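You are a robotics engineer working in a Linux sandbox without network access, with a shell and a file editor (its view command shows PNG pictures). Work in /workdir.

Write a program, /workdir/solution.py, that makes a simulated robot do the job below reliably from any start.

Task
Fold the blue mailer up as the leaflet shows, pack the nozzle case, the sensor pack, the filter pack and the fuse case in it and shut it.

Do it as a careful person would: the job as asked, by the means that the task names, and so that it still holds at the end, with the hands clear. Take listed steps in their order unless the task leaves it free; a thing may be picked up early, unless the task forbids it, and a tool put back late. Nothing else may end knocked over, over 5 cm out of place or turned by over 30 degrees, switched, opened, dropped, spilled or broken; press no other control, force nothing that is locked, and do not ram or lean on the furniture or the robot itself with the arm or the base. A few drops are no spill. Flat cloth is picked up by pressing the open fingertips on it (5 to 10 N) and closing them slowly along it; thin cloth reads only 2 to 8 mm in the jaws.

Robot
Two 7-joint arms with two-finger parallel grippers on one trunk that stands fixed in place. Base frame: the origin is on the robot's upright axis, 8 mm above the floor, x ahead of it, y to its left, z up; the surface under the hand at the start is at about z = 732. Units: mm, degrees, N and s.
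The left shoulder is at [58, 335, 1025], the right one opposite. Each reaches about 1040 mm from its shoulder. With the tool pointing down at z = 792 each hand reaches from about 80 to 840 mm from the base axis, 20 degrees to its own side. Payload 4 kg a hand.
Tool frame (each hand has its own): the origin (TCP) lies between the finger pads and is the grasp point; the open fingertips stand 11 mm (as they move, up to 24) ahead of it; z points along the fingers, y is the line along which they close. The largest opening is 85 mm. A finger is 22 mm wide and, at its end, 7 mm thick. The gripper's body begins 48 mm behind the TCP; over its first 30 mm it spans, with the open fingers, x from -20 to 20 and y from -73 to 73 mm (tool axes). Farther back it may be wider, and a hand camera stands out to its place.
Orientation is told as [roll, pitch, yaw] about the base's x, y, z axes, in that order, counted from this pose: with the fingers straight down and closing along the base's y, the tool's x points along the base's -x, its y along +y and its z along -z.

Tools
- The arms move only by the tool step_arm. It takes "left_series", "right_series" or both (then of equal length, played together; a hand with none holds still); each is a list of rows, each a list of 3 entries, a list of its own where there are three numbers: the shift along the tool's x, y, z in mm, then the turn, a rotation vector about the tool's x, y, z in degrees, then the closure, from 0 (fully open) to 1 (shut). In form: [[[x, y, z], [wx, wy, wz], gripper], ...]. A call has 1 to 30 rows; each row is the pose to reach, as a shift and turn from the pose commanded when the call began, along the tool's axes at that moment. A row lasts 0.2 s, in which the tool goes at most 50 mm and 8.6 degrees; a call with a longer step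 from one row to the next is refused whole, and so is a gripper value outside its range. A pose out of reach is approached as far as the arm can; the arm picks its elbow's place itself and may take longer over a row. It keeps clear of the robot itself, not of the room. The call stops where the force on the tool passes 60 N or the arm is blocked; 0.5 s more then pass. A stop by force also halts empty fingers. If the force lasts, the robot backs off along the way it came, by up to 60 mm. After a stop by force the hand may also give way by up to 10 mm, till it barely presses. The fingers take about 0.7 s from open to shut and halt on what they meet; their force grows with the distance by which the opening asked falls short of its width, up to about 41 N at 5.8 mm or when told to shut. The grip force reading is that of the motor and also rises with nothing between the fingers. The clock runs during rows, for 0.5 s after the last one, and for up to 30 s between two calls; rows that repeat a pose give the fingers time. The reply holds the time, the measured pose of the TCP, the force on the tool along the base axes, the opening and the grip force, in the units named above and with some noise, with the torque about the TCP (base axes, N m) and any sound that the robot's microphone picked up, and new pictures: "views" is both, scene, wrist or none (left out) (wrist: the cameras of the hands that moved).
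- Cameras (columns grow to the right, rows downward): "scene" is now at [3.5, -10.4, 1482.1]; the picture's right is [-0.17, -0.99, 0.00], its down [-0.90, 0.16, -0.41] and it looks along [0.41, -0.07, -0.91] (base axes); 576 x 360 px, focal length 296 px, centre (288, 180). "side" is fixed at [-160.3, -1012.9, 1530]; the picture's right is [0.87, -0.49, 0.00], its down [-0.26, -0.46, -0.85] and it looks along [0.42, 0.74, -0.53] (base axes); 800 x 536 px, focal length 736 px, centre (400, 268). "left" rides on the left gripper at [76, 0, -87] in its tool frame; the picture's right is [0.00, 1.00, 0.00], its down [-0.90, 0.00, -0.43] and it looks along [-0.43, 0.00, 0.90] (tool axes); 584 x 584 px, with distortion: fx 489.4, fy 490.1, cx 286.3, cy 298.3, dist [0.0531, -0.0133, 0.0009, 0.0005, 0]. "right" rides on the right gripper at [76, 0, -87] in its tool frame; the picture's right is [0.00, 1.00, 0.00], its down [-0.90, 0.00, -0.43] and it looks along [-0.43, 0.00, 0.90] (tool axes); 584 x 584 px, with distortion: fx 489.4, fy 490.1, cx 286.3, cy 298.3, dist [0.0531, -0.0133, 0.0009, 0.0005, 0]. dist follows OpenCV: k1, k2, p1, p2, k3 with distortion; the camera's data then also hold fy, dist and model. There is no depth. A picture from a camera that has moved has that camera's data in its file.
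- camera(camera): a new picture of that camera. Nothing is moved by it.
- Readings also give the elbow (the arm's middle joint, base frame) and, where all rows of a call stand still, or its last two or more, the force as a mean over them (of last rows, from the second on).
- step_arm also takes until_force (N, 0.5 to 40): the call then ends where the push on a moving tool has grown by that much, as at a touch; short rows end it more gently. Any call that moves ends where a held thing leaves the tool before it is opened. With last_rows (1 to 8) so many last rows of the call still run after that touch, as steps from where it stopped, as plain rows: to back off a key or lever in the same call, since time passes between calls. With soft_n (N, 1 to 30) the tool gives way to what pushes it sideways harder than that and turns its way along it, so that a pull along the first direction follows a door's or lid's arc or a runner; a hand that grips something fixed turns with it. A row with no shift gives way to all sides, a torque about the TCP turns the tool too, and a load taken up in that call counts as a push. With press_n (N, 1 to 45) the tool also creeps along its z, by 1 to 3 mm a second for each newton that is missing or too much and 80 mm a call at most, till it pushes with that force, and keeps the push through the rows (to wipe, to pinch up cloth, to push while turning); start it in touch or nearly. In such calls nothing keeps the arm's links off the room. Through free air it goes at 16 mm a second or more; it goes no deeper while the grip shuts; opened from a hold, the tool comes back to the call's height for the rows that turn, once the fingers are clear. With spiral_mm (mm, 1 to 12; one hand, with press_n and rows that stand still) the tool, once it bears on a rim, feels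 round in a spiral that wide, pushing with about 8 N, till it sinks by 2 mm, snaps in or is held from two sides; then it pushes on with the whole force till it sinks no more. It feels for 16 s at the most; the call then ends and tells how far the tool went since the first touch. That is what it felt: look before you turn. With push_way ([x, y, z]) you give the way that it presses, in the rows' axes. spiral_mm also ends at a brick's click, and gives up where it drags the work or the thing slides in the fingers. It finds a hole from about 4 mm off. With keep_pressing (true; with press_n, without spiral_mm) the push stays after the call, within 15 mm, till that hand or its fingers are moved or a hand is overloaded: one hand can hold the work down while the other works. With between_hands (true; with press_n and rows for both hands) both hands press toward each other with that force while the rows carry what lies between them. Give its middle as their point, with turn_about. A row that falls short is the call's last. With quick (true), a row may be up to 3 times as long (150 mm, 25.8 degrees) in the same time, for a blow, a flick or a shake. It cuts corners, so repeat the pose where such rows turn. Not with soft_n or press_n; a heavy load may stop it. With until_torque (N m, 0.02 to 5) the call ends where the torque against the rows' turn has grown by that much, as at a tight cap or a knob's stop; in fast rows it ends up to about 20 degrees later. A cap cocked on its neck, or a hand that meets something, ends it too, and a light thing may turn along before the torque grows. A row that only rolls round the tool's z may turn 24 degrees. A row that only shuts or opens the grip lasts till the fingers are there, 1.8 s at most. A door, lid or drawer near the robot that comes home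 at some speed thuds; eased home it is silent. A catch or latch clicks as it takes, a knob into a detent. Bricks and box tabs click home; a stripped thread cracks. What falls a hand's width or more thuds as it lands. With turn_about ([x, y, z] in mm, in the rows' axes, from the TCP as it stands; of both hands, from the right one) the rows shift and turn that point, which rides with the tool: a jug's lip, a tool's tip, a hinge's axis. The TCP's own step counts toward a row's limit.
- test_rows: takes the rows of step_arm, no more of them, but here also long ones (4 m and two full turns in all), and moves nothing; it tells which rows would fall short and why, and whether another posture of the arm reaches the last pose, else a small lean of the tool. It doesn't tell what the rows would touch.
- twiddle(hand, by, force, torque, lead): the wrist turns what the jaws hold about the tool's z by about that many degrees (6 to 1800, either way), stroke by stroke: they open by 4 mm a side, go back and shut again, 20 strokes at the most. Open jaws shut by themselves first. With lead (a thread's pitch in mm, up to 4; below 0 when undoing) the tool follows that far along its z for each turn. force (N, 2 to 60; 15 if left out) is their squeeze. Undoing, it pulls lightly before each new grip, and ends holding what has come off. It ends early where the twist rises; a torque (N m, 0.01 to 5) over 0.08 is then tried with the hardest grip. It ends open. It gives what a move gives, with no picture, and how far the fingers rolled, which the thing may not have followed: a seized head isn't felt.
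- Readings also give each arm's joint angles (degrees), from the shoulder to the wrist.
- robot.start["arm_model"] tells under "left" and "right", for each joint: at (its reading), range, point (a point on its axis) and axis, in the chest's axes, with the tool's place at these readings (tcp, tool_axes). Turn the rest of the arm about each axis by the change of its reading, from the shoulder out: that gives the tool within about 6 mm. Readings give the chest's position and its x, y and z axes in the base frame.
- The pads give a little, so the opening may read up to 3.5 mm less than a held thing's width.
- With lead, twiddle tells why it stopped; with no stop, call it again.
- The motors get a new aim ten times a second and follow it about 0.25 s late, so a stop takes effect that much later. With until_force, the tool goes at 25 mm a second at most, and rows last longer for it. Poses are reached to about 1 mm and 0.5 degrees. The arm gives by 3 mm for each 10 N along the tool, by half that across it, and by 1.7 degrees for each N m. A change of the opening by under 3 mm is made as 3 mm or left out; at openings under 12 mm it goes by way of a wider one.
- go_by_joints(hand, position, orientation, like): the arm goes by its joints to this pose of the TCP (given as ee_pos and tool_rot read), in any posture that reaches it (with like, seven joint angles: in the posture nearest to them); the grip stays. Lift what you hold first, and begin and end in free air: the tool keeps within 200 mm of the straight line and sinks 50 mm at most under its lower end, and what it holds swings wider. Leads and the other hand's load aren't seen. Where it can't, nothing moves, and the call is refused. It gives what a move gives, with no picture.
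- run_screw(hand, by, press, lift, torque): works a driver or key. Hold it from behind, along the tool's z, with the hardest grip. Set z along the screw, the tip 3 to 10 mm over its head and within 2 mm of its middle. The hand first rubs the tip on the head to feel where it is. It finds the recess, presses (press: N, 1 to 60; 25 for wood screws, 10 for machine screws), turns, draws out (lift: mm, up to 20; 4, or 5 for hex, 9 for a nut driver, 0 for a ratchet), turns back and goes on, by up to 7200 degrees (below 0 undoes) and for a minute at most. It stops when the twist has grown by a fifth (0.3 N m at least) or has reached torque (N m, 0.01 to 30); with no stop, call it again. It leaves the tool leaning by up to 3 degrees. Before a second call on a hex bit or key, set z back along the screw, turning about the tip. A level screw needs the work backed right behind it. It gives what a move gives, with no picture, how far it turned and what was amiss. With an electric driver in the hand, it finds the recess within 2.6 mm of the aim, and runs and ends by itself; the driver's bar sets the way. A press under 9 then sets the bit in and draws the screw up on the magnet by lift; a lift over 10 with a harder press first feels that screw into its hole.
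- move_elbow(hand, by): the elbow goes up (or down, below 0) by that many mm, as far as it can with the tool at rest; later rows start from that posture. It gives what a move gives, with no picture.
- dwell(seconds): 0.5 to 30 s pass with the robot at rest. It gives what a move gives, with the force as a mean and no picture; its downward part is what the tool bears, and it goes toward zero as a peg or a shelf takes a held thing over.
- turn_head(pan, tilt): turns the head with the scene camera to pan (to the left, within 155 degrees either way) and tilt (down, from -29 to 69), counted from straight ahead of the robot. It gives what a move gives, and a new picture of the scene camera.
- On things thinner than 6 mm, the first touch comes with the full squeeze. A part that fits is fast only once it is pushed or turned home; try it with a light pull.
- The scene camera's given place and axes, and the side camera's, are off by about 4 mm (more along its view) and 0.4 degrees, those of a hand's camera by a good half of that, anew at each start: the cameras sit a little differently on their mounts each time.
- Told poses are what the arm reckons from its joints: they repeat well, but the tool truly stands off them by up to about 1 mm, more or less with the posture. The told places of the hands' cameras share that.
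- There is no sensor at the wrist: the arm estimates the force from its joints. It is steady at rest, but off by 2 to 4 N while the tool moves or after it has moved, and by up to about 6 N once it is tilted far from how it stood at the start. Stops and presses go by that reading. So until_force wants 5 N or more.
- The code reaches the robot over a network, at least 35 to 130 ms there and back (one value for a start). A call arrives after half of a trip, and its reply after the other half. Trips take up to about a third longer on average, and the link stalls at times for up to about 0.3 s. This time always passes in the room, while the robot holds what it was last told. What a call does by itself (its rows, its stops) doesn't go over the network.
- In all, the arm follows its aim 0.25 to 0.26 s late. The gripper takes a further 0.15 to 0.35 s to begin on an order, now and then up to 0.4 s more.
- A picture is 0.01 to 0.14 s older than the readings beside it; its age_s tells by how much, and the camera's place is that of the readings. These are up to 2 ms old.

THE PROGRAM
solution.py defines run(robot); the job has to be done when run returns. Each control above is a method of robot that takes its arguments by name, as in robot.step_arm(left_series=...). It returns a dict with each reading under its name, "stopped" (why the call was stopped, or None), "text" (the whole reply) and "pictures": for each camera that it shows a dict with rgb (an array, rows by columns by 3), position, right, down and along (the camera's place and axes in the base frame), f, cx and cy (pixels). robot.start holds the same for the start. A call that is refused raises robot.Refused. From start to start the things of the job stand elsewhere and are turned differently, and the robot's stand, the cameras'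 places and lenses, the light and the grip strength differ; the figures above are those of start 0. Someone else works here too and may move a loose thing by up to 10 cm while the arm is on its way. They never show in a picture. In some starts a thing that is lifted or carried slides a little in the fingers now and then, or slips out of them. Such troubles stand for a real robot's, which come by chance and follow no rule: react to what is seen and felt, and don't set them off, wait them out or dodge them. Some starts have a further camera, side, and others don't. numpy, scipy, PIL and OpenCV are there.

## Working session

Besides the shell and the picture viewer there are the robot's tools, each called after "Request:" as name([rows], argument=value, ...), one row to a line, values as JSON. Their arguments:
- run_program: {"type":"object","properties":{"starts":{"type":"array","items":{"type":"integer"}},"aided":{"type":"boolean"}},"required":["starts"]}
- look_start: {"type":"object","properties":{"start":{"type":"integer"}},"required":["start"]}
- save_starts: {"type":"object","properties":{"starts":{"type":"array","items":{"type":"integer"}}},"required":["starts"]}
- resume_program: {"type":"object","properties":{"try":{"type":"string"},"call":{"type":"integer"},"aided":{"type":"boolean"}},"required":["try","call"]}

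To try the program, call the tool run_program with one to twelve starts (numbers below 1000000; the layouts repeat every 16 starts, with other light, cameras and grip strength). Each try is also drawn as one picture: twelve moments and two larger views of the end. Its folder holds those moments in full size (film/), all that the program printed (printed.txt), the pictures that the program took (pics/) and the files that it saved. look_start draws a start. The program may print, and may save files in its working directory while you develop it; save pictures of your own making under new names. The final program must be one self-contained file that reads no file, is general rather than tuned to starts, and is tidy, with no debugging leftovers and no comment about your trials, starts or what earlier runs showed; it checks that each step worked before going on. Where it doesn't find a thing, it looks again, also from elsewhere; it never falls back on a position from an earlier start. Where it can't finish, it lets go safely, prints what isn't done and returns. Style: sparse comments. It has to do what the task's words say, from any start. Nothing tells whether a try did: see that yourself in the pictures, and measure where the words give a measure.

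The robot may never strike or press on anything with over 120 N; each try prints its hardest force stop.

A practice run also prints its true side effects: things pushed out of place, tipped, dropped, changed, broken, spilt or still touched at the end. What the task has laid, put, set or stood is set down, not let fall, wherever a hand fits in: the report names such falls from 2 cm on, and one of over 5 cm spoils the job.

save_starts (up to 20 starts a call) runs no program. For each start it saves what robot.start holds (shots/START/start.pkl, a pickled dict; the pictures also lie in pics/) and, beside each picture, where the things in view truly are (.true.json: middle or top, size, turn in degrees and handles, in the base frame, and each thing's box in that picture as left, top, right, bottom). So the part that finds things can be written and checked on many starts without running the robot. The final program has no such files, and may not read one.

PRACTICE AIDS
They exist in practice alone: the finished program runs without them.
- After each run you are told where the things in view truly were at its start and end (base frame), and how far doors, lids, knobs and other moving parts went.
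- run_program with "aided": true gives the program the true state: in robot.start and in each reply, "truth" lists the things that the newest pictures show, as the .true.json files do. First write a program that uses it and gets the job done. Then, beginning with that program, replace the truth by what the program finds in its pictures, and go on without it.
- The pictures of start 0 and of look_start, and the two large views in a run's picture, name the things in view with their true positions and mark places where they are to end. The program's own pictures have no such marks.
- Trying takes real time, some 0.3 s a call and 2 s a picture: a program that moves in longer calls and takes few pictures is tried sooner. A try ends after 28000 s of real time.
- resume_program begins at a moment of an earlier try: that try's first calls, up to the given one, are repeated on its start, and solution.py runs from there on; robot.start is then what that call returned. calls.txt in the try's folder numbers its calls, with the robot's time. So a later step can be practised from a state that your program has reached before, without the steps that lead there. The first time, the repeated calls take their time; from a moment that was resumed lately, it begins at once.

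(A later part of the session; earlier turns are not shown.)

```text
truly, at the end (base frame, mm): blue mailer middle [445.0, -4.0, 734.0], turned -92.0 degrees; nozzle case middle [449.0, 55.0, 744.0], turned 178.0 degrees; blue mailer inside top [449.0, -4.0, 736.0], turned -92.0 degrees; sensor pack middle [445.0, -67.0, 744.0], turned 178.0 degrees; filter pack middle [471.0, -9.0, 744.0], turned -91.0 degrees; fuse case middle [428.0, -7.0, 744.0], turned 88.0 degrees; blue mailer left wall top middle [447.0, 91.0, 791.0], turned to 91.2 degrees (shut 90.0, open 0.0); blue mailer right wall top middle [442.0, -99.0, 791.0], turned to 92.8 degrees (shut 90.0, open 0.0); blue mailer left lid wing middle [448.0, 82.0, 768.0], turned to 93.0 degrees (shut 90.0, open 0.0); blue mailer left outer wall middle [447.0, 95.0, 763.0], turned to 89.5 degrees (shut 90.0, open 0.0); blue mailer right lid wing middle [443.0, -88.0, 768.0], turned to 96.9 degrees (shut 90.0, open 0.0); blue mailer right outer wall middle [442.0, -102.0, 763.0], turned to 89.5 degrees (shut 90.0, open 0.0); blue mailer left inner wall middle [447.0, 88.0, 763.0], turned to 88.1 degrees (shut 90.0, open 0.0); blue mailer left front ear middle [415.0, 92.0, 762.0], turned to 89.5 degrees (shut 90.0, open 0.0); blue mailer right inner wall middle [442.0, -95.0, 763.0], turned to 86.5 degrees (shut 90.0, open 0.0); blue mailer right front ear middle [410.0, -98.0, 762.0], turned to 89.5 degrees (shut 90.0, open 0.0)
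truly, parts that move: blue mailer left front ear turns from 90 (shut) to 0 (open) degrees: -0 at the start, -22.3 to 160.3 on the way, 89.5 at the end; blue mailer front wall turns from 90 (shut) to 0 (open) degrees: 0 at the start, 0 to 144.4 on the way, 89.3 at the end; blue mailer left outer wall turns from 90 (shut) to 0 (open) degrees: -0 at the start, -0 to 90.5 on the way, 89.5 at the end; blue mailer left wall top turns from 90 (shut) to 0 (open) degrees: 0 at the start, 0 to 99 on the way, 91.2 at the end; blue mailer left inner wall turns from 90 (shut) to 0 (open) degrees: 0 at the start, 0 to 102.9 on the way, 88.1 at the end; blue mailer right front ear turns from 90 (shut) to 0 (open) degrees: -0 at the start, -22.3 to 161.7 on the way, 89.5 at the end; blue mailer right lid wing turns from 90 (shut) to 0 (open) degrees: 0 at the start, 0 to 167.6 on the way, 96.9 at the end; blue mailer tuck flap turns from 90 (shut) to 0 (open) degrees: -0 at the start, -0 to 95.7 on the way, 88 at the end
The mailer is folded, packed and shut.

start 102: the program ran to its end; ended at 757 s after 499 calls; force stops 0; side effects: none; picture: runs/081_start102/film.png
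truly, at the start (base frame, mm): blue mailer middle [467.0, -77.0, 749.0], turned -80.0 degrees; nozzle case middle [408.0, 214.0, 755.0], turned 73.0 degrees; blue mailer inside top [471.0, -76.0, 750.0], turned -80.0 degrees; sensor pack middle [508.0, 181.0, 756.0], turned 95.0 degrees; filter pack middle [337.0, -460.0, 755.0], turned -88.0 degrees; fuse case middle [543.0, -375.0, 755.0], turned -143.0 degrees; blue mailer left outer wall middle [445.0, 48.0, 749.0], turned to -0.0 degrees (shut 90.0, open 0.0); blue mailer left wall top middle [440.0, 80.0, 749.0], turned to 0.0 degrees (shut 90.0, open 0.0); blue mailer left inner wall middle [434.0, 111.0, 749.0], turned to 0.0 degrees (shut 90.0, open 0.0); blue mailer left back ear middle [529.0, 56.0, 749.0], turned to 0.0 degrees (shut 90.0, open 0.0); blue mailer left front ear middle [364.0, 27.0, 749.0], turned to -0.0 degrees (shut 90.0, open 0.0); blue mailer back wall middle [551.0, -62.0, 749.0], turned to -0.0 degrees (shut 90.0, open 0.0); blue mailer front wall middle [384.0, -91.0, 749.0], turned to 0.0 degrees (shut 90.0, open 0.0); blue mailer left lid wing middle [615.0, 59.0, 749.0], turned to 0.0 degrees (shut 90.0, open 0.0); blue mailer lid middle [633.0, -47.0, 749.0], turned to -0.0 degrees (shut 90.0, open 0.0); blue mailer right inner wall middle [501.0, -264.0, 749.0], turned to 0.0 degrees (shut 90.0, open 0.0)
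truly, at the end (base frame, mm): blue mailer middle [438.0, 3.0, 749.0], turned -91.0 degrees; nozzle case middle [442.0, 63.0, 758.0], turned -1.0 degrees; blue mailer inside top [442.0, 3.0, 750.0], turned -91.0 degrees; sensor pack middle [439.0, -58.0, 759.0], turned -1.0 degrees; blue mailer left wall top middle [440.0, 98.0, 806.0], turned to 91.6 degrees (shut 90.0, open 0.0); blue mailer right wall top middle [436.0, -92.0, 806.0], turned to 92.7 degrees (shut 90.0, open 0.0); blue mailer right lid wing middle [437.0, -83.0, 783.0], turned to 91.5 degrees (shut 90.0, open 0.0); blue mailer left lid wing middle [440.0, 89.0, 783.0], turned to 91.7 degrees (shut 90.0, open 0.0); blue mailer left outer wall middle [440.0, 102.0, 778.0], turned to 89.5 degrees (shut 90.0, open 0.0); blue mailer right outer wall middle [436.0, -96.0, 778.0], turned to 89.5 degrees (shut 90.0, open 0.0); blue mailer left inner wall middle [440.0, 94.0, 778.0], turned to 87.6 degrees (shut 90.0, open 0.0); blue mailer right inner wall middle [436.0, -88.0, 778.0], turned to 86.6 degrees (shut 90.0, open 0.0); blue mailer left front ear middle [408.0, 99.0, 776.0], turned to 89.5 degrees (shut 90.0, open 0.0); blue mailer right front ear middle [404.0, -92.0, 776.0], turned to 89.5 degrees (shut 90.0, open 0.0); blue mailer right back ear middle [468.0, -93.0, 776.0], turned to 89.5 degrees (shut 90.0, open 0.0); blue mailer left back ear middle [471.0, 98.0, 776.0], turned to 89.5 degrees (shut 90.0, open 0.0)
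truly, parts that move: blue mailer left outer wall turns from 90 (shut) to 0 (open) degrees: -0 at the start, -0 to 90.4 on the way, 89.5 at the end; blue mailer left wall top turns from 90 (shut) to 0 (open) degrees: 0 at the start, 0 to 98.3 on the way, 91.6 at the end; blue mailer left inner wall turns from 90 (shut) to 0 (open) degrees: 0 at the start, 0 to 100.9 on the way, 87.6 at the end; blue mailer left back ear turns from 90 (shut) to 0 (open) degrees: 0 at the start, -50.1 to 159.7 on the way, 89.5 at the end; blue mailer left front ear turns from 90 (shut) to 0 (open) degrees: -0 at the start, -18.4 to 158.6 on the way, 89.5 at the end; blue mailer back wall turns from 90 (shut) to 0 (open) degrees: -0 at the start, -0 to 152.7 on the way, 90.9 at the end; blue mailer front wall turns from 90 (shut) to 0 (open) degrees: 0 at the start, 0 to 143 on the way, 89.4 at the end; blue mailer left lid wing turns from 90 (shut) to 0 (open) degrees: 0 at the start, 0 to 160.8 on the way, 91.7 at the end
Setback: stopped in row 7 (right hand): the held thing left the tool; the commanded pose is now the measured one
The mailer is folded, packed and shut.

start 103: the program ran to its end; ended at 760 s after 497 calls; force stops 0; side effects: none; picture: runs/081_start103/film.png
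truly, at the start (base frame, mm): blue mailer middle [430.0, -36.0, 740.0], turned -120.0 degrees; nozzle case middle [390.0, 212.0, 746.0], turned 78.0 degrees; blue mailer inside top [434.0, -38.0, 741.0], turned -120.0 degrees; sensor pack middle [555.0, 188.0, 747.0], turned -166.0 degrees; filter pack middle [361.0, -426.0, 746.0], turned 179.0 degrees; fuse case middle [363.0, -313.0, 746.0], turned -44.0 degrees; blue mailer left inner wall middle [526.0, 128.0, 740.0], turned to 0.0 degrees (shut 90.0, open 0.0); blue mailer left wall top middle [510.0, 101.0, 740.0], turned to 0.0 degrees (shut 90.0, open 0.0); blue mailer left outer wall middle [494.0, 74.0, 740.0], turned to -0.0 degrees (shut 90.0, open 0.0); blue mailer left back ear middle [563.0, 26.0, 740.0], turned to 0.0 degrees (shut 90.0, open 0.0); blue mailer left front ear middle [418.0, 110.0, 740.0], turned to -0.0 degrees (shut 90.0, open 0.0); blue mailer left lid wing middle [631.0, -28.0, 740.0], turned to 0.0 degrees (shut 90.0, open 0.0); blue mailer back wall middle [504.0, -79.0, 740.0], turned to -0.0 degrees (shut 90.0, open 0.0); blue mailer front wall middle [357.0, 7.0, 740.0], turned to 0.0 degrees (shut 90.0, open 0.0); blue mailer right lid wing middle [523.0, -214.0, 740.0], turned to 0.0 degrees (shut 90.0, open 0.0); blue mailer right back ear middle [443.0, -182.0, 740.0], turned to 0.0 degrees (shut 90.0, open 0.0)
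truly, at the end (base frame, mm): blue mailer middle [441.0, -2.0, 740.0], turned -90.0 degrees; nozzle case middle [442.0, 55.0, 749.0], turned 1.0 degrees; blue mailer inside top [445.0, -2.0, 741.0], turned -90.0 degrees; sensor pack middle [442.0, -64.0, 750.0], turned -2.0 degrees; filter pack middle [466.0, -6.0, 749.0], turned -90.0 degrees; fuse case middle [424.0, -7.0, 749.0], turned 90.0 degrees; blue mailer right wall top middle [441.0, -98.0, 796.0], turned to 92.6 degrees (shut 90.0, open 0.0); blue mailer left wall top middle [441.0, 93.0, 797.0], turned to 90.6 degrees (shut 90.0, open 0.0); blue mailer right lid wing middle [442.0, -87.0, 773.0], turned to 95.7 degrees (shut 90.0, open 0.0); blue mailer left lid wing middle [441.0, 84.0, 773.0], turned to 93.3 degrees (shut 90.0, open 0.0); blue mailer right outer wall middle [441.0, -101.0, 768.0], turned to 89.5 degrees (shut 90.0, open 0.0); blue mailer left outer wall middle [441.0, 96.0, 768.0], turned to 89.5 degrees (shut 90.0, open 0.0); blue mailer right inner wall middle [441.0, -94.0, 768.0], turned to 86.6 degrees (shut 90.0, open 0.0); blue mailer left inner wall middle [441.0, 89.0, 769.0], turned to 88.7 degrees (shut 90.0, open 0.0); blue mailer right front ear middle [409.0, -98.0, 767.0], turned to 89.5 degrees (shut 90.0, open 0.0); blue mailer left front ear middle [409.0, 93.0, 767.0], turned to 89.5 degrees (shut 90.0, open 0.0)
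truly, parts that move: blue mailer left inner wall turns from 90 (shut) to 0 (open) degrees: 0 at the start, 0 to 106 on the way, 88.7 at the end; blue mailer left wall top turns from 90 (shut) to 0 (open) degrees: 0 at the start, 0 to 93.4 on the way, 90.6 at the end; blue mailer left outer wall turns from 90 (shut) to 0 (open) degrees: -0 at the start, -0 to 90.5 on the way, 89.5 at the end; blue mailer left back ear turns from 90 (shut) to 0 (open) degrees: 0 at the start, -58.4 to 159.8 on the way, 89.5 at the end; blue mailer left front ear turns from 90 (shut) to 0 (open) degrees: -0 at the start, -21.4 to 159.5 on the way, 89.5 at the end; blue mailer left lid wing turns from 90 (shut) to 0 (open) degrees: 0 at the start, 0 to 163.7 on the way, 93.3 at the end; blue mailer back wall turns from 90 (shut) to 0 (open) degrees: -0 at the start, -0 to 155 on the way, 90.9 at the end; blue mailer front wall turns from 90 (shut) to 0 (open) degrees: 0 at the start, 0 to 144 on the way, 89.4 at the end
Setback: stopped in row 5 (left hand): the held thing left the tool; the commanded pose is now the measured one
The mailer is folded, packed and shut.

start 104: the program ran to its end; ended at 866 s after 547 calls; force stops 0; side effects: none; picture: runs/081_start104/film.png
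truly, at the start (base frame, mm): blue mailer middle [613.0, -194.0, 745.0], turned 84.0 degrees; nozzle case middle [374.0, 267.0, 751.0], turned -135.0 degrees; blue mailer inside top [609.0, -193.0, 746.0], turned 84.0 degrees; sensor pack middle [479.0, 301.0, 752.0], turned 118.0 degrees; filter pack middle [330.0, -300.0, 751.0], turned -45.0 degrees; fuse case middle [393.0, -434.0, 751.0], turned 176.0 degrees; blue mailer left back ear middle [516.0, -303.0, 745.0], turned to 0.0 degrees (shut 90.0, open 0.0); blue mailer left inner wall middle [592.0, -383.0, 745.0], turned to 0.0 degrees (shut 90.0, open 0.0); blue mailer left wall top middle [595.0, -351.0, 745.0], turned to 0.0 degrees (shut 90.0, open 0.0); blue mailer right lid wing middle [456.0, -68.0, 745.0], turned to 0.0 degrees (shut 90.0, open 0.0); blue mailer left lid wing middle [433.0, -282.0, 745.0], turned to 0.0 degrees (shut 90.0, open 0.0); blue mailer left outer wall middle [599.0, -320.0, 745.0], turned to -0.0 degrees (shut 90.0, open 0.0); blue mailer right back ear middle [543.0, -65.0, 745.0], turned to 0.0 degrees (shut 90.0, open 0.0); blue mailer tuck flap middle [366.0, -166.0, 745.0], turned to -0.0 degrees (shut 90.0, open 0.0); blue mailer left front ear middle [683.0, -322.0, 745.0], turned to -0.0 degrees (shut 90.0, open 0.0); blue mailer back wall middle [528.0, -184.0, 745.0], turned to -0.0 degrees (shut 90.0, open 0.0)
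truly, at the end (base frame, mm): blue mailer middle [437.0, -1.0, 745.0], turned -91.0 degrees; nozzle case middle [440.0, 56.0, 754.0], turned 180.0 degrees; blue mailer inside top [441.0, -1.0, 746.0], turned -91.0 degrees; sensor pack middle [438.0, -63.0, 755.0], turned -2.0 degrees; filter pack middle [463.0, -5.0, 754.0], turned -91.0 degrees; fuse case middle [419.0, -5.0, 754.0], turned -91.0 degrees; blue mailer right wall top middle [436.0, -96.0, 802.0], turned to 92.8 degrees (shut 90.0, open 0.0); blue mailer left wall top middle [439.0, 94.0, 802.0], turned to 91.3 degrees (shut 90.0, open 0.0); blue mailer right lid wing middle [437.0, -86.0, 779.0], turned to 95.0 degrees (shut 90.0, open 0.0); blue mailer right outer wall middle [436.0, -99.0, 774.0], turned to 89.5 degrees (shut 90.0, open 0.0); blue mailer left lid wing middle [439.0, 86.0, 779.0], turned to 90.7 degrees (shut 90.0, open 0.0); blue mailer left outer wall middle [439.0, 98.0, 774.0], turned to 89.5 degrees (shut 90.0, open 0.0); blue mailer right inner wall middle [436.0, -92.0, 774.0], turned to 86.5 degrees (shut 90.0, open 0.0); blue mailer right front ear middle [404.0, -96.0, 772.0], turned to 89.5 degrees (shut 90.0, open 0.0); blue mailer left inner wall middle [438.0, 90.0, 774.0], turned to 88.0 degrees (shut 90.0, open 0.0); blue mailer left front ear middle [407.0, 95.0, 772.0], turned to 89.5 degrees (shut 90.0, open 0.0)
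truly, parts that move: blue mailer left back ear turns from 90 (shut) to 0 (open) degrees: 0 at the start, -51.6 to 159 on the way, 89.5 at the end; blue mailer left inner wall turns from 90 (shut) to 0 (open) degrees: 0 at the start, 0 to 110 on the way, 88 at the end; blue mailer left wall top turns from 90 (shut) to 0 (open) degrees: 0 at the start, 0 to 98.9 on the way, 91.3 at the end; blue mailer right lid wing turns from 90 (shut) to 0 (open) degrees: 0 at the start, 0 to 167.4 on the way, 95 at the end; blue mailer left lid wing turns from 90 (shut) to 0 (open) degrees: 0 at the start, 0 to 159.5 on the way, 90.7 at the end; blue mailer left outer wall turns from 90 (shut) to 0 (open) degrees: -0 at the start, -0 to 90.5 on the way, 89.5 at the end; blue mailer right back ear turns from 90 (shut) to 0 (open) degrees: 0 at the start, -51.6 to 159.1 on the way, 89.5 at the end; blue mailer tuck flap turns from 90 (shut) to 0 (open) degrees: -0 at the start, -0 to 95.3 on the way, 88 at the end
Setback: stopped in row 22 (right hand): the held thing left the tool; the commanded pose is now the measured one
Setback: stopped in row 5 (right hand): the held thing left the tool; the commanded pose is now the measured one
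The mailer is folded, packed and shut.

start 105: the program ran to its end; ended at 1072 s after 679 calls; force stops 0; side effects: none; picture: runs/081_start105/film.png
truly, at the start (base frame, mm): blue mailer middle [543.0, 7.0, 732.0], turned -54.0 degrees; nozzle case middle [592.0, 297.0, 739.0], turned 178.0 degrees; blue mailer inside top [546.0, 10.0, 734.0], turned -54.0 degrees; sensor pack middle [718.0, 265.0, 739.0], turned 85.0 degrees; filter pack middle [754.0, -191.0, 739.0], turned 102.0 degrees; fuse case middle [621.0, -326.0, 739.0], turned -72.0 degrees; blue mailer right front ear middle [546.0, -139.0, 732.0], turned to -0.0 degrees (shut 90.0, open 0.0); blue mailer right outer wall middle [618.0, -95.0, 732.0], turned to -0.0 degrees (shut 90.0, open 0.0); blue mailer right wall top middle [637.0, -121.0, 732.0], turned to 0.0 degrees (shut 90.0, open 0.0); blue mailer left inner wall middle [431.0, 161.0, 732.0], turned to 0.0 degrees (shut 90.0, open 0.0); blue mailer front wall middle [475.0, -43.0, 732.0], turned to 0.0 degrees (shut 90.0, open 0.0); blue mailer left back ear middle [540.0, 154.0, 732.0], turned to 0.0 degrees (shut 90.0, open 0.0); blue mailer right inner wall middle [655.0, -146.0, 732.0], turned to 0.0 degrees (shut 90.0, open 0.0); blue mailer left wall top middle [449.0, 136.0, 732.0], turned to 0.0 degrees (shut 90.0, open 0.0); blue mailer left outer wall middle [468.0, 110.0, 732.0], turned to -0.0 degrees (shut 90.0, open 0.0); blue mailer left lid wing middle [616.0, 194.0, 732.0], turned to 0.0 degrees (shut 90.0, open 0.0)
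truly, at the end (base frame, mm): blue mailer middle [473.0, 2.0, 732.0], turned -91.0 degrees; nozzle case middle [477.0, 62.0, 742.0], turned -2.0 degrees; blue mailer inside top [477.0, 2.0, 734.0], turned -91.0 degrees; sensor pack middle [474.0, -59.0, 742.0], turned -2.0 degrees; filter pack middle [498.0, -2.0, 742.0], turned -92.0 degrees; fuse case middle [454.0, 0.0, 742.0], turned 88.0 degrees; blue mailer left wall top middle [475.0, 97.0, 789.0], turned to 91.4 degrees (shut 90.0, open 0.0); blue mailer right wall top middle [471.0, -93.0, 789.0], turned to 93.1 degrees (shut 90.0, open 0.0); blue mailer left lid wing middle [476.0, 88.0, 766.0], turned to 93.0 degrees (shut 90.0, open 0.0); blue mailer right lid wing middle [471.0, -82.0, 766.0], turned to 97.0 degrees (shut 90.0, open 0.0); blue mailer left outer wall middle [476.0, 101.0, 761.0], turned to 89.5 degrees (shut 90.0, open 0.0); blue mailer right outer wall middle [471.0, -96.0, 761.0], turned to 89.5 degrees (shut 90.0, open 0.0); blue mailer left inner wall middle [475.0, 93.0, 761.0], turned to 87.9 degrees (shut 90.0, open 0.0); blue mailer right inner wall middle [471.0, -89.0, 761.0], turned to 86.2 degrees (shut 90.0, open 0.0); blue mailer left front ear middle [444.0, 98.0, 760.0], turned to 89.5 degrees (shut 90.0, open 0.0); blue mailer right front ear middle [439.0, -92.0, 760.0], turned to 89.5 degrees (shut 90.0, open 0.0)
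truly, parts that move: blue mailer right front ear turns from 90 (shut) to 0 (open) degrees: -0 at the start, -20 to 161.8 on the way, 89.5 at the end; blue mailer right outer wall turns from 90 (shut) to 0 (open) degrees: -0 at the start, -0 to 90.5 on the way, 89.5 at the end; blue mailer right wall top turns from 90 (shut) to 0 (open) degrees: 0 at the start, 0 to 99.2 on the way, 93.1 at the end; blue mailer left inner wall turns from 90 (shut) to 0 (open) degrees: 0 at the start, 0 to 109.9 on the way, 87.9 at the end; blue mailer front wall turns from 90 (shut) to 0 (open) degrees: 0 at the start, 0 to 143.6 on the way, 89.4 at the end; blue mailer left back ear turns from 90 (shut) to 0 (open) degrees: 0 at the start, -36.4 to 159.5 on the way, 89.5 at the end; blue mailer right inner wall turns from 90 (shut) to 0 (open) degrees: 0 at the start, 0 to 105.5 on the way, 86.2 at the end; blue mailer left wall top turns from 90 (shut) to 0 (open) degrees: 0 at the start, 0 to 99.1 on the way, 91.4 at the end
Setback: the filter pack is nowhere to be seen
Setback: the filter pack is nowhere to be seen
Setback: the filter pack is nowhere to be seen
The mailer is folded, packed and shut.

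start 106: the program ran to its end; ended at 672 s after 436 calls; force stops 0; side effects: none; picture: runs/081_start106/film.png
truly, at the start (base frame, mm): blue mailer middle [538.0, 18.0, 741.0], turned -175.0 degrees; nozzle case middle [432.0, 307.0, 748.0], turned 39.0 degrees; blue mailer inside top [538.0, 14.0, 743.0], turned -175.0 degrees; sensor pack middle [598.0, 303.0, 748.0], turned -131.0 degrees; filter pack middle [379.0, -230.0, 748.0], turned 130.0 degrees; fuse case middle [552.0, -352.0, 748.0], turned 171.0 degrees; blue mailer front wall middle [531.0, 102.0, 741.0], turned to 0.0 degrees (shut 90.0, open 0.0); blue mailer lid middle [551.0, -150.0, 741.0], turned to -0.0 degrees (shut 90.0, open 0.0); blue mailer right lid wing middle [444.0, -159.0, 741.0], turned to 0.0 degrees (shut 90.0, open 0.0); blue mailer tuck flap middle [557.0, -229.0, 741.0], turned to -0.0 degrees (shut 90.0, open 0.0); blue mailer right front ear middle [412.0, 92.0, 741.0], turned to -0.0 degrees (shut 90.0, open 0.0); blue mailer back wall middle [545.0, -67.0, 741.0], turned to -0.0 degrees (shut 90.0, open 0.0); blue mailer left front ear middle [651.0, 111.0, 741.0], turned to -0.0 degrees (shut 90.0, open 0.0); blue mailer right back ear middle [425.0, -75.0, 741.0], turned to 0.0 degrees (shut 90.0, open 0.0); blue mailer left lid wing middle [659.0, -142.0, 741.0], turned to 0.0 degrees (shut 90.0, open 0.0); blue mailer left back ear middle [664.0, -56.0, 741.0], turned to 0.0 degrees (shut 90.0, open 0.0)
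truly, at the end (base frame, mm): blue mailer middle [447.0, 2.0, 741.0], turned -91.0 degrees; nozzle case middle [450.0, 59.0, 751.0], turned 180.0 degrees; blue mailer inside top [451.0, 2.0, 743.0], turned -91.0 degrees; sensor pack middle [447.0, -61.0, 751.0], turned 177.0 degrees; filter pack middle [473.0, -4.0, 751.0], turned -91.0 degrees; fuse case middle [432.0, -2.0, 751.0], turned -91.0 degrees; blue mailer left wall top middle [449.0, 97.0, 798.0], turned to 91.3 degrees (shut 90.0, open 0.0); blue mailer right wall top middle [446.0, -94.0, 798.0], turned to 93.1 degrees (shut 90.0, open 0.0); blue mailer left lid wing middle [450.0, 89.0, 775.0], turned to 89.0 degrees (shut 90.0, open 0.0); blue mailer right lid wing middle [446.0, -85.0, 775.0], turned to 89.9 degrees (shut 90.0, open 0.0); blue mailer left outer wall middle [449.0, 100.0, 770.0], turned to 89.5 degrees (shut 90.0, open 0.0); blue mailer right outer wall middle [446.0, -97.0, 770.0], turned to 89.5 degrees (shut 90.0, open 0.0); blue mailer left inner wall middle [449.0, 93.0, 770.0], turned to 88.0 degrees (shut 90.0, open 0.0); blue mailer left front ear middle [417.0, 97.0, 769.0], turned to 89.5 degrees (shut 90.0, open 0.0); blue mailer right inner wall middle [446.0, -90.0, 770.0], turned to 86.2 degrees (shut 90.0, open 0.0); blue mailer right front ear middle [414.0, -93.0, 769.0], turned to 89.5 degrees (shut 90.0, open 0.0)
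truly, parts that move: blue mailer front wall turns from 90 (shut) to 0 (open) degrees: 0 at the start, 0 to 144.1 on the way, 89.3 at the end; blue mailer lid turns from 90 (shut) to 0 (open) degrees: -0 at the start, -64.7 to 91.5 on the way, 91.5 at the end; blue mailer right lid wing turns from 90 (shut) to 0 (open) degrees: 0 at the start, 0 to 158.5 on the way, 89.9 at the end; blue mailer tuck flap turns from 90 (shut) to 0 (open) degrees: -0 at the start, -0 to 96.3 on the way, 88 at the end; blue mailer right front ear turns from 90 (shut) to 0 (open) degrees: -0 at the start, -21.5 to 162.5 on the way, 89.5 at the end; blue mailer back wall turns from 90 (shut) to 0 (open) degrees: -0 at the start, -0 to 154.1 on the way, 90.9 at the end; blue mailer left front ear turns from 90 (shut) to 0 (open) degrees: -0 at the start, -21.5 to 159.8 on the way, 89.5 at the end; blue mailer right back ear turns from 90 (shut) to 0 (open) degrees: 0 at the start, -55.1 to 158.6 on the way, 89.5 at the end
The mailer is folded, packed and shut.

start 107: the program ran to its end; ended at 963 s after 614 calls; force stops 0; side effects: none; picture: runs/081_start107/film.png
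truly, at the start (base frame, mm): blue mailer middle [450.0, -12.0, 733.0], turned -85.0 degrees; nozzle case middle [554.0, 310.0, 740.0], turned 117.0 degrees; blue mailer inside top [454.0, -12.0, 735.0], turned -85.0 degrees; sensor pack middle [669.0, 152.0, 740.0], turned 82.0 degrees; filter pack middle [373.0, -278.0, 740.0], turned 125.0 degrees; fuse case middle [466.0, -384.0, 740.0], turned 49.0 degrees; blue mailer right inner wall middle [466.0, -202.0, 733.0], turned to 0.0 degrees (shut 90.0, open 0.0); blue mailer right wall top middle [464.0, -171.0, 733.0], turned to 0.0 degrees (shut 90.0, open 0.0); blue mailer right outer wall middle [461.0, -139.0, 733.0], turned to -0.0 degrees (shut 90.0, open 0.0); blue mailer right back ear middle [544.0, -124.0, 733.0], turned to 0.0 degrees (shut 90.0, open 0.0); blue mailer right front ear middle [377.0, -139.0, 733.0], turned to -0.0 degrees (shut 90.0, open 0.0); blue mailer left inner wall middle [433.0, 177.0, 733.0], turned to 0.0 degrees (shut 90.0, open 0.0); blue mailer left wall top middle [436.0, 146.0, 733.0], turned to 0.0 degrees (shut 90.0, open 0.0); blue mailer left back ear middle [522.0, 114.0, 733.0], turned to 0.0 degrees (shut 90.0, open 0.0); blue mailer right lid wing middle [628.0, -105.0, 733.0], turned to 0.0 degrees (shut 90.0, open 0.0); blue mailer left outer wall middle [438.0, 114.0, 733.0], turned to -0.0 degrees (shut 90.0, open 0.0)
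truly, at the end (base frame, mm): blue mailer middle [389.0, -3.0, 733.0], turned -99.0 degrees; nozzle case middle [402.0, 52.0, 743.0], turned -10.0 degrees; blue mailer inside top [393.0, -4.0, 735.0], turned -99.0 degrees; sensor pack middle [380.0, -69.0, 743.0], turned -11.0 degrees; filter pack middle [406.0, -15.0, 743.0], turned -101.0 degrees; fuse case middle [368.0, -6.0, 743.0], turned -101.0 degrees; blue mailer right lid wing middle [404.0, -98.0, 844.0], turned to 77.5 degrees (shut 90.0, open 0.0); blue mailer left lid wing middle [431.0, 75.0, 844.0], turned to 98.6 degrees (shut 90.0, open 0.0); blue mailer tuck flap middle [413.0, -7.0, 913.0], turned to 50.3 degrees (shut 90.0, open 0.0); blue mailer left wall top middle [403.0, 91.0, 790.0], turned to 91.5 degrees (shut 90.0, open 0.0); blue mailer lid middle [438.0, -11.0, 845.0], turned to 4.4 degrees (shut 90.0, open 0.0); blue mailer right wall top middle [374.0, -97.0, 790.0], turned to 94.9 degrees (shut 90.0, open 0.0); blue mailer left outer wall middle [404.0, 94.0, 762.0], turned to 89.5 degrees (shut 90.0, open 0.0); blue mailer right back ear middle [405.0, -102.0, 760.0], turned to 89.5 degrees (shut 90.0, open 0.0); blue mailer left back ear middle [434.0, 86.0, 760.0], turned to 89.5 degrees (shut 90.0, open 0.0); blue mailer left inner wall middle [403.0, 87.0, 762.0], turned to 87.8 degrees (shut 90.0, open 0.0)
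truly, parts that move: blue mailer right inner wall turns from 90 (shut) to 0 (open) degrees: 0 at the start, 0 to 103.4 on the way, 85.4 at the end; blue mailer right wall top turns from 90 (shut) to 0 (open) degrees: 0 at the start, 0 to 99.1 on the way, 94.9 at the end; blue mailer right outer wall turns from 90 (shut) to 0 (open) degrees: -0 at the start, -0.1 to 90.5 on the way, 89.6 at the end; blue mailer right back ear turns from 90 (shut) to 0 (open) degrees: 0 at the start, -45.8 to 158.8 on the way, 89.5 at the end; blue mailer right front ear turns from 90 (shut) to 0 (open) degrees: -0 at the start, -22.4 to 163.5 on the way, 89.5 at the end; blue mailer left inner wall turns from 90 (shut) to 0 (open) degrees: 0 at the start, 0 to 104.8 on the way, 87.8 at the end; blue mailer left wall top turns from 90 (shut) to 0 (open) degrees: 0 at the start, 0 to 98.1 on the way, 91.5 at the end; blue mailer left back ear turns from 90 (shut) to 0 (open) degrees: 0 at the start, -45.8 to 158 on the way, 89.5 at the end
Setback: something lies under the filter pack
Setback: a wing has caught on a side wall
Setback: the mailer does not look as expected
Setback: the fingers have missed the front wall
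Setback: the mailer does not look as expected
Setback: the fingers have missed the front wall
Setback: the mailer does not look as expected
Setback: the fingers have missed the front wall
Setback: the mailer does not look as expected
Setback: the fingers have missed the front wall
Setback: the mailer does not look as expected
Setback: the fingers have missed the front wall
Setback: the mailer does not look as expected
Setback: the fingers have missed the front wall
Setback: the mailer does not look as expected
Setback: the fingers have missed the front wall
Setback: the mailer does not look as expected
Not done: shut the lid
```

View /workdir/runs/081_start107/film.png

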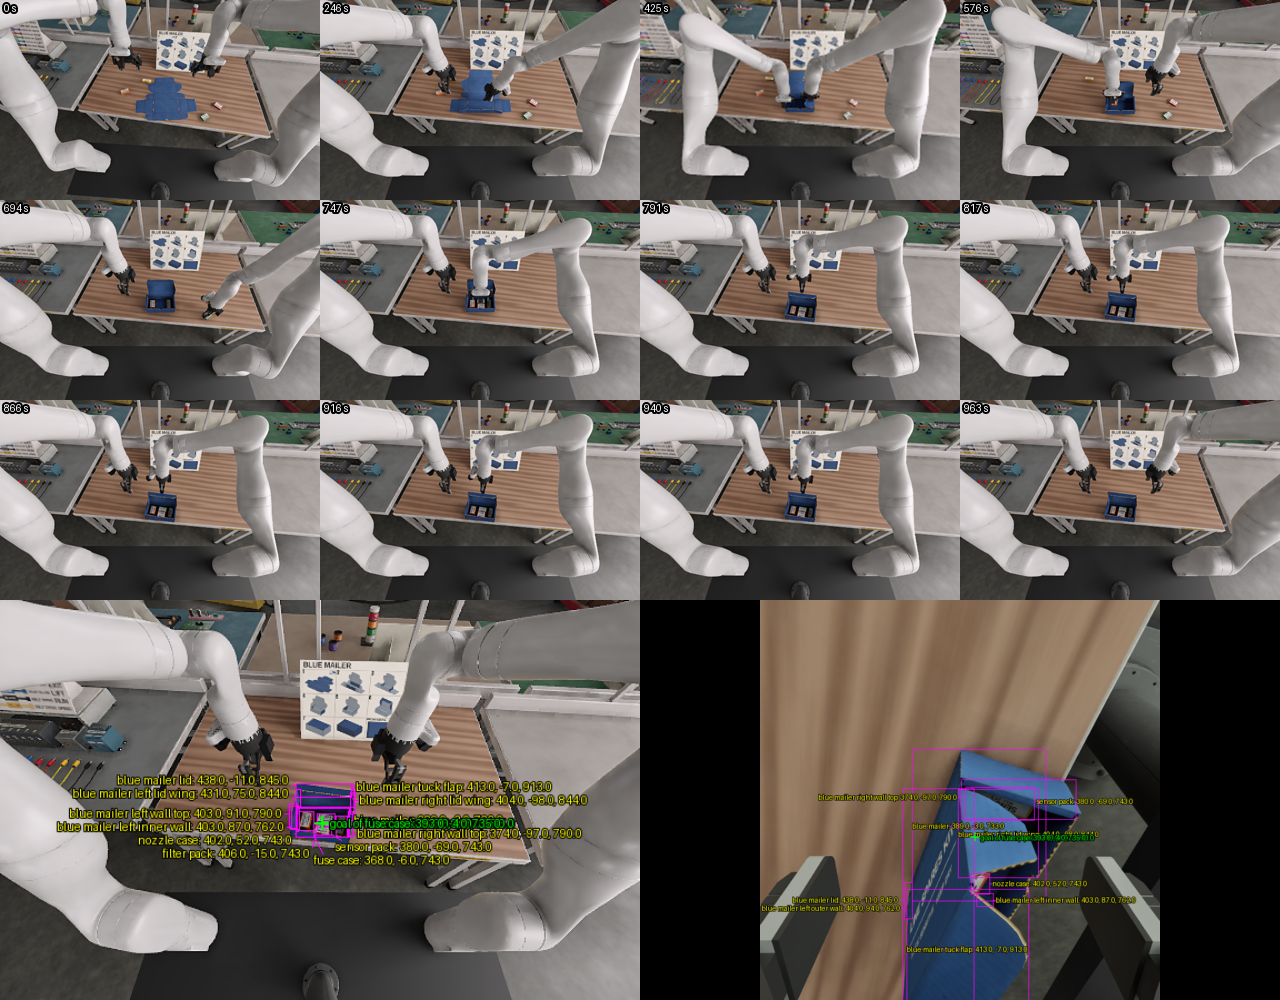

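```bash
cd /workdir && cp solution.py keep/solution_081.py; ls runs/081_start107; ls runs/081_start107/pics | wc -l; sed -n '1,3p' runs/081_start107/calls.txt | cut -c1-300; grep -n "stopped\|force" runs/081_start107/calls.txt | cut -c1-200 | head; cat dev.py
```

```text
calls.txt
film
film.png
pics
printed.txt
solution.py
508
1 7.1 s go_by_joints
2 14.2 s go_by_joints
3 15.3 s turn_head


# ---- dev
import pickle, os, json, sys, time
CFG=json.load(open('/workdir/cfg.json'))
NAMES={'front wall':'front','back wall':'back','lid':'lid','tuck flap':'flap'}
for _h in HANDS: NAMES.update({_h+' outer wall':_h+' outer',_h+' wall top':_h+' top',_h+' inner wall':_h+' inner',_h+' front ear':_h+' front ear',_h+' back ear':_h+' back ear',_h+' lid wing':_h+' wing'})
def short(n): return ''.join(w[0].upper() if w in HANDS else w[0] for w in n.split()) if ' ' in n else n
class Spy:
    def __init__(s,robot,n): s.r,s.n,s.start,s.Refused,s.T,s.fresh=robot,n,robot.start,robot.Refused,{},{}; s.eat(robot.start)
    def eat(s,o):
        s.fresh={t['name'].replace('blue mailer ',''):t for t in o.get('truth') or []}
        for n in ('blue mailer',*PACKS):
            if n in s.fresh and n in s.T and np.linalg.norm(vec(*s.fresh[n]['centre'])-s.T[n]['centre'])>12: log('    ~~',s.n,n,I(s.T[n]['centre']),'->',I(s.fresh[n]['centre']),'tilt',s.fresh[n]['tilt'])
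        s.T.update(s.fresh)
    def __getattr__(s,k):
        def f(**kw):
            o=getattr(s.r,k)(**kw); s.n+=1; s.eat(o)
            if k!='camera':
                for l in o['text'].split('\n'):
                    if not (l.startswith(('left_','right_','clock','chest','head pan','camera','picture')) or 'joints allow' in l or 'stops so far' in l or 'hardest press' in l or not l.strip()): log('    >>',s.n,l[:230])
            return o
        return f
LOG=open('log.txt','w')
def log(*a): print(*a,file=LOG,flush=True)
def I(v,d=0): return ','.join('%.*f'%(d,x) for x in v)
class Dev(Job):
    def angs(s): return ' '.join('%s=%.0f'%(short(NAMES[n]),v['now']) for n,v in sorted(s.robot.fresh.items()) if 'now' in v and abs(v['now'])>.6)
    def caller(s):
        f=sys._getframe(2); o=[]
        while f and f.f_code.co_name not in('attempt','run','<lambda>'):
            if f.f_code.co_name not in('move','go'): o.append("%s:%d"%(f.f_code.co_name,f.f_lineno-f.f_code.co_firstlineno))
            f=f.f_back
        return o[0]
    def note(s,hands,tag):
        o='%d t%.0f %s'%(s.robot.n,s.last['clock'],tag); F=s.frame
        for h in hands: m=s.measured(h); o+=' |%s %s w%.1f F%s'%(h[0],I(F.local(m.tip),1),m.w,I(F.R.T@s.last[h+'_wrist_force']))
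        m=s.robot.fresh.get('blue mailer')
        if m: o+=' M%s y%.0f%s'%(I(F.local(vec(*m['centre']))[:2]),wrapped(m['yaw']-F.yaw),' TILT%d'%m['tilt'] if m['tilt'] else '')
        log(o,s.angs())
        for h in hands:
            if np.hypot(*s.last[h+'_elbow'][:2])<230: log('    >> ELBOW',s.robot.n,h,I(s.last[h+'_elbow']))
    def go(s,ways,speed=200):
        try: super().go(ways,speed)
        finally: s.note(ways,s.caller())
    def wait(s,t): super().wait(t); s.note(HANDS,'wait'); log('  joints',*[I(s.last[h+'_joint angles'])+' e'+I(s.last[h+'_elbow']) for h in HANDS])
    def go_home(s,h): j=I(s.last[h+'_joint angles']); super().go_home(h); log('  HOME',h,j,'->',I(s.last[h+'_joint angles']))
    def stand_by(s): super().stand_by(); log('  joints',*[I(s.last[h+'_joint angles']) for h in HANDS])
    def look(s,*a,**k):
        before=dict(s.state); t0=time.process_time()
        try: return super().look(*a,**k)
        finally:
            T=s.robot.T; m=T.get('blue mailer'); F=s.frame
            log('  LOOK',s.robot.n,I(F.origin,1),'%.1f'%F.yaw,'err %s %.1f'%(I(F.local(vec(*m['centre']))-Z*1.4,1),wrapped(m['yaw']-F.yaw)) if m else '','mis',I([misfit(v,s.state) for v in s.views.values()],3),
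                ' '.join('%s=%.0f/%.0f'%(short(k),s.state[k],T.get(n,{}).get('now',np.nan)) for n,k in NAMES.items() if abs(s.state[k])>1 or abs(T.get(n,{}).get('now',0))>1),'%.1fs'%(time.process_time()-t0))
            os.makedirs('looks',exist_ok=True); pickle.dump((before,s.state,s.casts,T),open('looks/%03d.pkl'%s.robot.n,'wb'))
    def packs_in(s,view,wanted=()):
        r=super().packs_in(view,wanted); T=s.robot.T
        if wanted or len(r)<4-len(s.packed): log('  SEE',s.robot.n,view.camera[0],*['%s %s e%s'%(n[:3],I(p.origin[:2]),I(p.origin[:2]-T[n]['centre'][:2]) if n in T else '') for n,p in r.items()],*['MISSED '+n for n in wanted if n not in r])
        return r
    def slide(s,hand,name):
        r=super().slide(hand,name); m=s.measured(hand); t=s.robot.T.get(name)
        log('  SLIDE %.1f'%r,*([I((vec(*t['centre'])-m.tip)@m.R,1),'tilt',t['tilt']] if t else [])); return r
def run(robot):
    global print
    import builtins
    def print(*a,**k):
        builtins.print(*a,**k)
        if not k: log('!!',*a)
    saved=pickle.load(open('/workdir/'+CFG['resume'],'rb')) if robot.start['clock']>1 else None
    job=Dev(Spy(robot,saved['n'] if saved else 0))
    def enc(v):
        if isinstance(v,Pack): return ('Pack',v.origin,v.yaw,v.size)
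        if isinstance(v,Frame): return ('Frame',v.origin,v.yaw)
        if isinstance(v,Pose): return ('Pose',v.tip,v.R,v.w)
        return {k:enc(x) for k,x in v.items()} if isinstance(v,dict) else v
    def dec(v):
        if isinstance(v,tuple) and v and isinstance(v[0],str) and v[0] in('Frame','Pose','Pack'): return globals()[v[0]](*v[1:])
        return {k:dec(x) for k,x in v.items()} if isinstance(v,dict) else v
    if saved: job.__dict__.update(dec(saved['job'])); job.robot.T={**saved['T'],**job.robot.T}
    def save(i): log('== SAVED %d call %d'%(i,job.robot.n)); pickle.dump(dict(i=i,n=job.robot.n,T=job.robot.T,job=enc({k:v for k,v in job.__dict__.items() if k not in('robot','last','views') and not callable(v)})),open('cp%d.pkl'%i,'wb'))
    if os.path.exists('/workdir/exp.py'): exec(open('/workdir/exp.py').read(),{**globals(),'job':job,'s':job,'save':save}); return
    done=[]
    for i,(what,step,check) in enumerate(job.steps()):
        if saved and i<saved['i']+CFG.get('shift',0): continue
        if i>0:
            Arms.wait(job,.5); log('== CHECKPOINT %d call %d: %s'%(i,job.robot.n,what))
            pickle.dump(dict(i=i,n=job.robot.n,T=job.robot.T,job=enc({k:v for k,v in job.__dict__.items() if k not in('robot','last','views')})),open('cp%d.pkl'%i,'wb'))
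        if i>=CFG.get('stop',99): break
        n=[0]
        def counted(): n[0]+=1; return step()
        ok=job.attempt(counted,check); done.append('%d:%d@%d'%(i,n[0],job.robot.n+1))
        if not ok: print('FAILED',what); break
    else:
        Arms.wait(job,.5); pickle.dump(dict(i=i+1,n=job.robot.n,T=job.robot.T,job=enc({k:v for k,v in job.__dict__.items() if k not in('robot','last','views')})),open('cp%d.pkl'%(i+1),'wb'))
    print('tries',*done)
```

```bash
cd /workdir && cat mont.py; awk '$2>400' runs/081_start107/calls.txt | awk '{printf "%s:%s:%s ", $1,$2,substr($4,1,4)}' | cut -c1-6000; echo; ls runs/081_start107/pics | grep png | tr '\n' ' ' | sed 's/.png//g' | cut -c1-4000
```

```text
import sys,cv2,numpy as np
def mont(ims,out,cols=4,size=440):
    ims=[cv2.imread(i) if isinstance(i,str) else i for i in ims]
    T=[]
    for im in ims:
        s=size/max(im.shape[:2]); im=cv2.resize(im,None,fx=s,fy=s,interpolation=cv2.INTER_AREA if s<1 else cv2.INTER_CUBIC)
        T.append(im)
    H=max(t.shape[0] for t in T)
    T=[cv2.copyMakeBorder(t,0,H-t.shape[0],0,size-t.shape[1],cv2.BORDER_CONSTANT) for t in T]
    while len(T)%cols: T.append(T[0]*0)
    cv2.imwrite(out,np.vstack([np.hstack(T[i:i+cols]) for i in range(0,len(T),cols)]))
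if __name__=='__main__':
    mont(sys.argv[4:],sys.argv[1],int(sys.argv[2]),int(sys.argv[3]))
249:400.3:step 250:400.4:came 251:402.5:step 252:403.7:step 253:403.8:came 254:403.9:came 255:404.0:came 256:406.4:step 257:407.4:step 258:408.4:step 259:413.4:step 260:414.9:step 261:417.1:step 262:418.4:step 263:420.0:step 264:422.1:step 265:425.3:step 266:427.8:step 267:428.9:step 268:430.9:step 269:433.5:dwel 270:436.2:step 271:438.7:step 272:441.6:step 273:442.4:step 274:443.5:step 275:444.3:step 276:446.9:dwel 277:448.2:step 278:450.9:step 279:457.4:step 280:459.1:step 281:459.2:came 282:459.3:came 283:459.4:came 284:462.6:step 285:465.3:step 286:465.4:came 287:468.2:step 288:468.2:came 289:468.3:came 290:468.4:came 291:470.3:step 292:473.5:step 293:477.1:dwel 294:480.2:step 295:482.1:step 296:485.0:step 297:485.1:came 298:485.2:came 299:485.3:came 300:488.4:step 301:490.1:step 302:490.2:came 303:492.9:step 304:493.0:came 305:493.1:came 306:493.2:came 307:495.4:step 308:498.5:step 309:502.1:dwel 310:505.8:step 311:507.9:step 312:511.4:step 313:511.5:came 314:511.6:came 315:511.7:came 316:515.0:step 317:516.6:step 318:516.7:came 319:519.4:step 320:519.4:came 321:519.5:came 322:519.6:came 323:521.5:step 324:524.7:step 325:528.3:dwel 326:531.4:step 327:533.3:step 328:536.1:step 329:536.1:came 330:536.2:came 331:536.3:came 332:538.1:step 333:538.2:came 334:539.4:step 335:541.4:step 336:542.2:step 337:542.2:came 338:542.3:came 339:542.4:came 340:546.2:step 341:549.8:step 342:552.3:dwel 343:554.9:step 344:556.4:step 345:558.7:step 346:558.8:came 347:558.9:came 348:559.0:came 349:565.0:step 350:565.0:came 351:566.2:step 352:566.3:came 353:567.3:step 354:568.7:step 355:570.1:step 356:570.1:came 357:570.2:came 358:570.3:came 359:576.1:step 360:576.1:came 361:576.2:came 362:576.3:came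 363:578.5:step 364:579.4:step 365:582.0:step 366:583.3:step 367:583.4:came 368:583.5:came 369:583.6:came 370:586.1:step 371:592.7:step 372:594.3:step 373:594.3:came 374:594.5:came 375:594.7:came 376:600.7:step 377:600.8:came 378:602.5:step 379:602.6:came 380:603.6:step 381:605.0:step 382:606.3:step 383:606.4:came 384:606.5:came 385:606.6:came 386:612.2:step 387:612.3:came 388:612.4:came 389:612.5:came 390:614.6:step 391:615.6:step 392:618.5:step 393:621.2:step 394:622.8:step 395:622.9:came 396:623.0:came 397:623.1:came 398:623.2:came 399:625.3:step 400:629.4:step 401:630.6:step 402:630.6:came 403:630.8:came 404:630.8:came 405:633.4:step 406:640.1:step 407:641.7:step 408:641.7:came 409:641.8:came 410:641.9:came 411:646.5:step 412:646.6:came 413:648.3:step 414:648.4:came 415:649.5:step 416:650.9:step 417:652.2:step 418:652.3:came 419:652.4:came 420:652.5:came 421:659.8:step 422:659.8:came 423:659.9:came 424:660.0:came 425:662.3:step 426:663.3:step 427:670.0:step 428:672.4:step 429:674.6:step 430:674.7:came 431:676.4:step 432:679.3:step 433:683.0:step 434:683.1:came 435:683.2:came 436:683.3:came 437:688.0:step 438:688.0:came 439:689.7:step 440:689.8:came 441:691.5:step 442:692.9:step 443:694.2:step 444:694.4:came 445:694.5:came 446:694.6:came 447:701.7:step 448:701.8:came 449:701.9:came 450:702.0:came 451:704.5:step 452:706.2:step 453:708.6:step 454:709.7:step 455:709.8:came 456:709.9:came 457:710.0:came 458:712.5:step 459:719.1:step 460:720.7:step 461:720.7:came 462:720.8:came 463:720.9:came 464:724.1:step 465:724.1:came 466:725.9:step 467:726.0:came 468:727.0:step 469:728.5:step 470:729.9:step 471:730.0:came 472:730.1:came 473:730.2:came 474:737.2:step 475:739.8:step 476:739.9:came 477:740.0:came 478:740.1:came 479:742.4:step 480:743.4:step 481:745.8:step 482:746.7:step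 483:746.8:came 484:746.9:came 485:747.0:came 486:749.5:step 487:756.1:step 488:757.6:step 489:757.7:came 490:757.8:came 491:757.9:came 492:760.1:step 493:760.1:came 494:760.2:came 495:760.3:came 496:760.4:came 497:762.0:step 498:764.1:step 499:764.9:step 500:764.9:came 501:765.0:came 502:765.1:came 503:767.9:step 504:771.2:step 505:772.5:step 506:774.0:step 507:776.5:step 508:779.3:step 509:781.0:step 510:781.0:came 511:781.1:came 512:781.2:came 513:783.8:step 514:785.3:step 515:791.3:step 516:791.3:came 517:791.4:came 518:791.5:came 519:791.6:came 520:797.7:step 521:799.3:step 522:802.0:step 523:807.2:step 524:807.3:came 525:807.4:came 526:807.5:came 527:809.8:step 528:811.3:step 529:817.3:step 530:817.3:came 531:817.4:came 532:817.5:came 533:817.6:came 534:822.4:step 535:824.0:step 536:826.9:step 537:832.1:step 538:832.1:came 539:832.2:came 540:832.3:came 541:834.5:step 542:836.0:step 543:841.2:step 544:841.3:came 545:841.4:came 546:841.5:came 547:841.6:came 548:846.7:step 549:848.3:step 550:851.0:step 551:856.3:step 552:856.5:came 553:856.6:came 554:856.7:came 555:859.1:step 556:860.6:step 557:865.9:step 558:866.0:came 559:866.1:came 560:866.3:came 561:866.4:came 562:871.0:step 563:872.6:step 564:876.1:step 565:881.2:step 566:881.3:came 567:881.4:came 568:881.5:came 569:883.9:step 570:885.4:step 571:891.1:step 572:891.2:came 573:891.3:came 574:891.4:came 575:891.5:came 576:897.1:step 577:898.8:step 578:901.5:step 579:906.5:step 580:906.5:came 581:906.6:came 582:906.7:came 583:909.1:step 584:910.7:step 585:916.3:step 586:916.4:came 587:916.5:came 588:916.6:came 589:916.7:came 590:921.3:step 591:922.8:step 592:925.6:step 593:930.6:step 594:930.6:came 595:930.7:came 596:930.8:came 597:933.2:step 598:934.7:step 599:940.2:step 600:940.2:came 601:940.4:came 602:940.4:came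 603:940.5:came 604:946.4:step 605:948.0:step 606:950.7:step 607:955.7:step 608:955.8:came 609:955.9:came 610:956.0:came 611:958.3:step 612:959.9:step 613:961.5:step 614:963.0:step 

000_left 000_right 000_scene 000_side 005_scene 006_scene 010_left 011_right 015_left 016_right 020_left 021_right 023_scene 027_scene 029_scene 033_scene 035_scene 036_left 037_right 040_left 042_left 049_left 053_scene 054_left 055_right 058_right 060_right 062_right 065_right 072_right 076_scene 077_left 078_right 081_scene 089_scene 090_left 091_right 094_scene 102_scene 103_left 104_right 107_scene 115_scene 116_left 117_right 120_scene 129_scene 130_left 131_right 133_scene 137_scene 138_left 139_right 153_scene 154_left 155_right 157_scene 161_scene 162_left 163_right 179_scene 180_left 181_right 183_scene 189_scene 190_left 191_right 193_scene 197_scene 198_left 199_right 212_scene 213_left 214_right 216_scene 220_scene 221_left 222_right 234_scene 235_left 236_right 239_scene 242_scene 243_left 244_right 272_scene 273_left 274_right 277_scene 280_scene 281_left 282_right 310_scene 311_left 312_right 315_scene 317_scene 318_left 319_right 326_scene 327_left 328_right 331_scene 333_scene 334_left 335_right 342_scene 343_left 344_right 347_scene 349_scene 350_left 351_right 358_scene 359_left 360_right 362_scene 366_scene 367_left 368_right 375_scene 376_left 377_right 379_left 381_left 385_scene 386_left 387_right 389_scene 390_left 391_right 396_scene 397_left 398_right 402_scene 403_left 404_right 406_left 408_left 412_scene 413_left 414_right 416_scene 417_left 418_right 424_scene 425_scene 426_left 427_right 431_scene 432_left 433_right 437_scene 438_left 439_right 441_right 443_right 447_scene 448_left 449_right 451_scene 452_left 453_right 459_right 463_scene 464_left 465_right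 467_right 469_right 473_scene 474_left 475_right 477_scene 478_left 479_right 484_scene 485_left 486_right 490_scene 491_left 492_right 494_right 496_right 500_scene 501_left 502_right 505_scene 506_left 507_right 512_scene 513_left 514_right 518_scene 519_left 520_right 522_scene 523_scene 524_left 525_right 529_scene 530_left 531_right 539_scene 540_left 541_right 545_scene 546_scene 547_left 548_right 553_scene 554_left 555_right 559_scene 560_scene 561_left 562_right 567_scene 568_left 569_right 573_scene 574_scene 575_left 576_right 581_scene 582_left 583_right 587_scene 588_scene 589_left 590_right 595_scene 596_left 597_right 601_scene 602_scene 603_left 604_right 609_scene 610_left 611_right 615_scene 616_scene 617_left 618_right 623_scene 624_left 625_right 629_scene 630_scene 631_left 632_right 637_scene 638_left 639_right 
```

```bash
cd /workdir/runs/081_start107/pics && python3 ../../../mont.py /tmp/m.png 4 400 327_left.png 328_right.png 343_left.png 344_right.png 359_left.png 360_right.png 519_left.png 520_right.png 530_left.png 531_right.png 540_left.png 541_right.png
```

```text
(no output)
```

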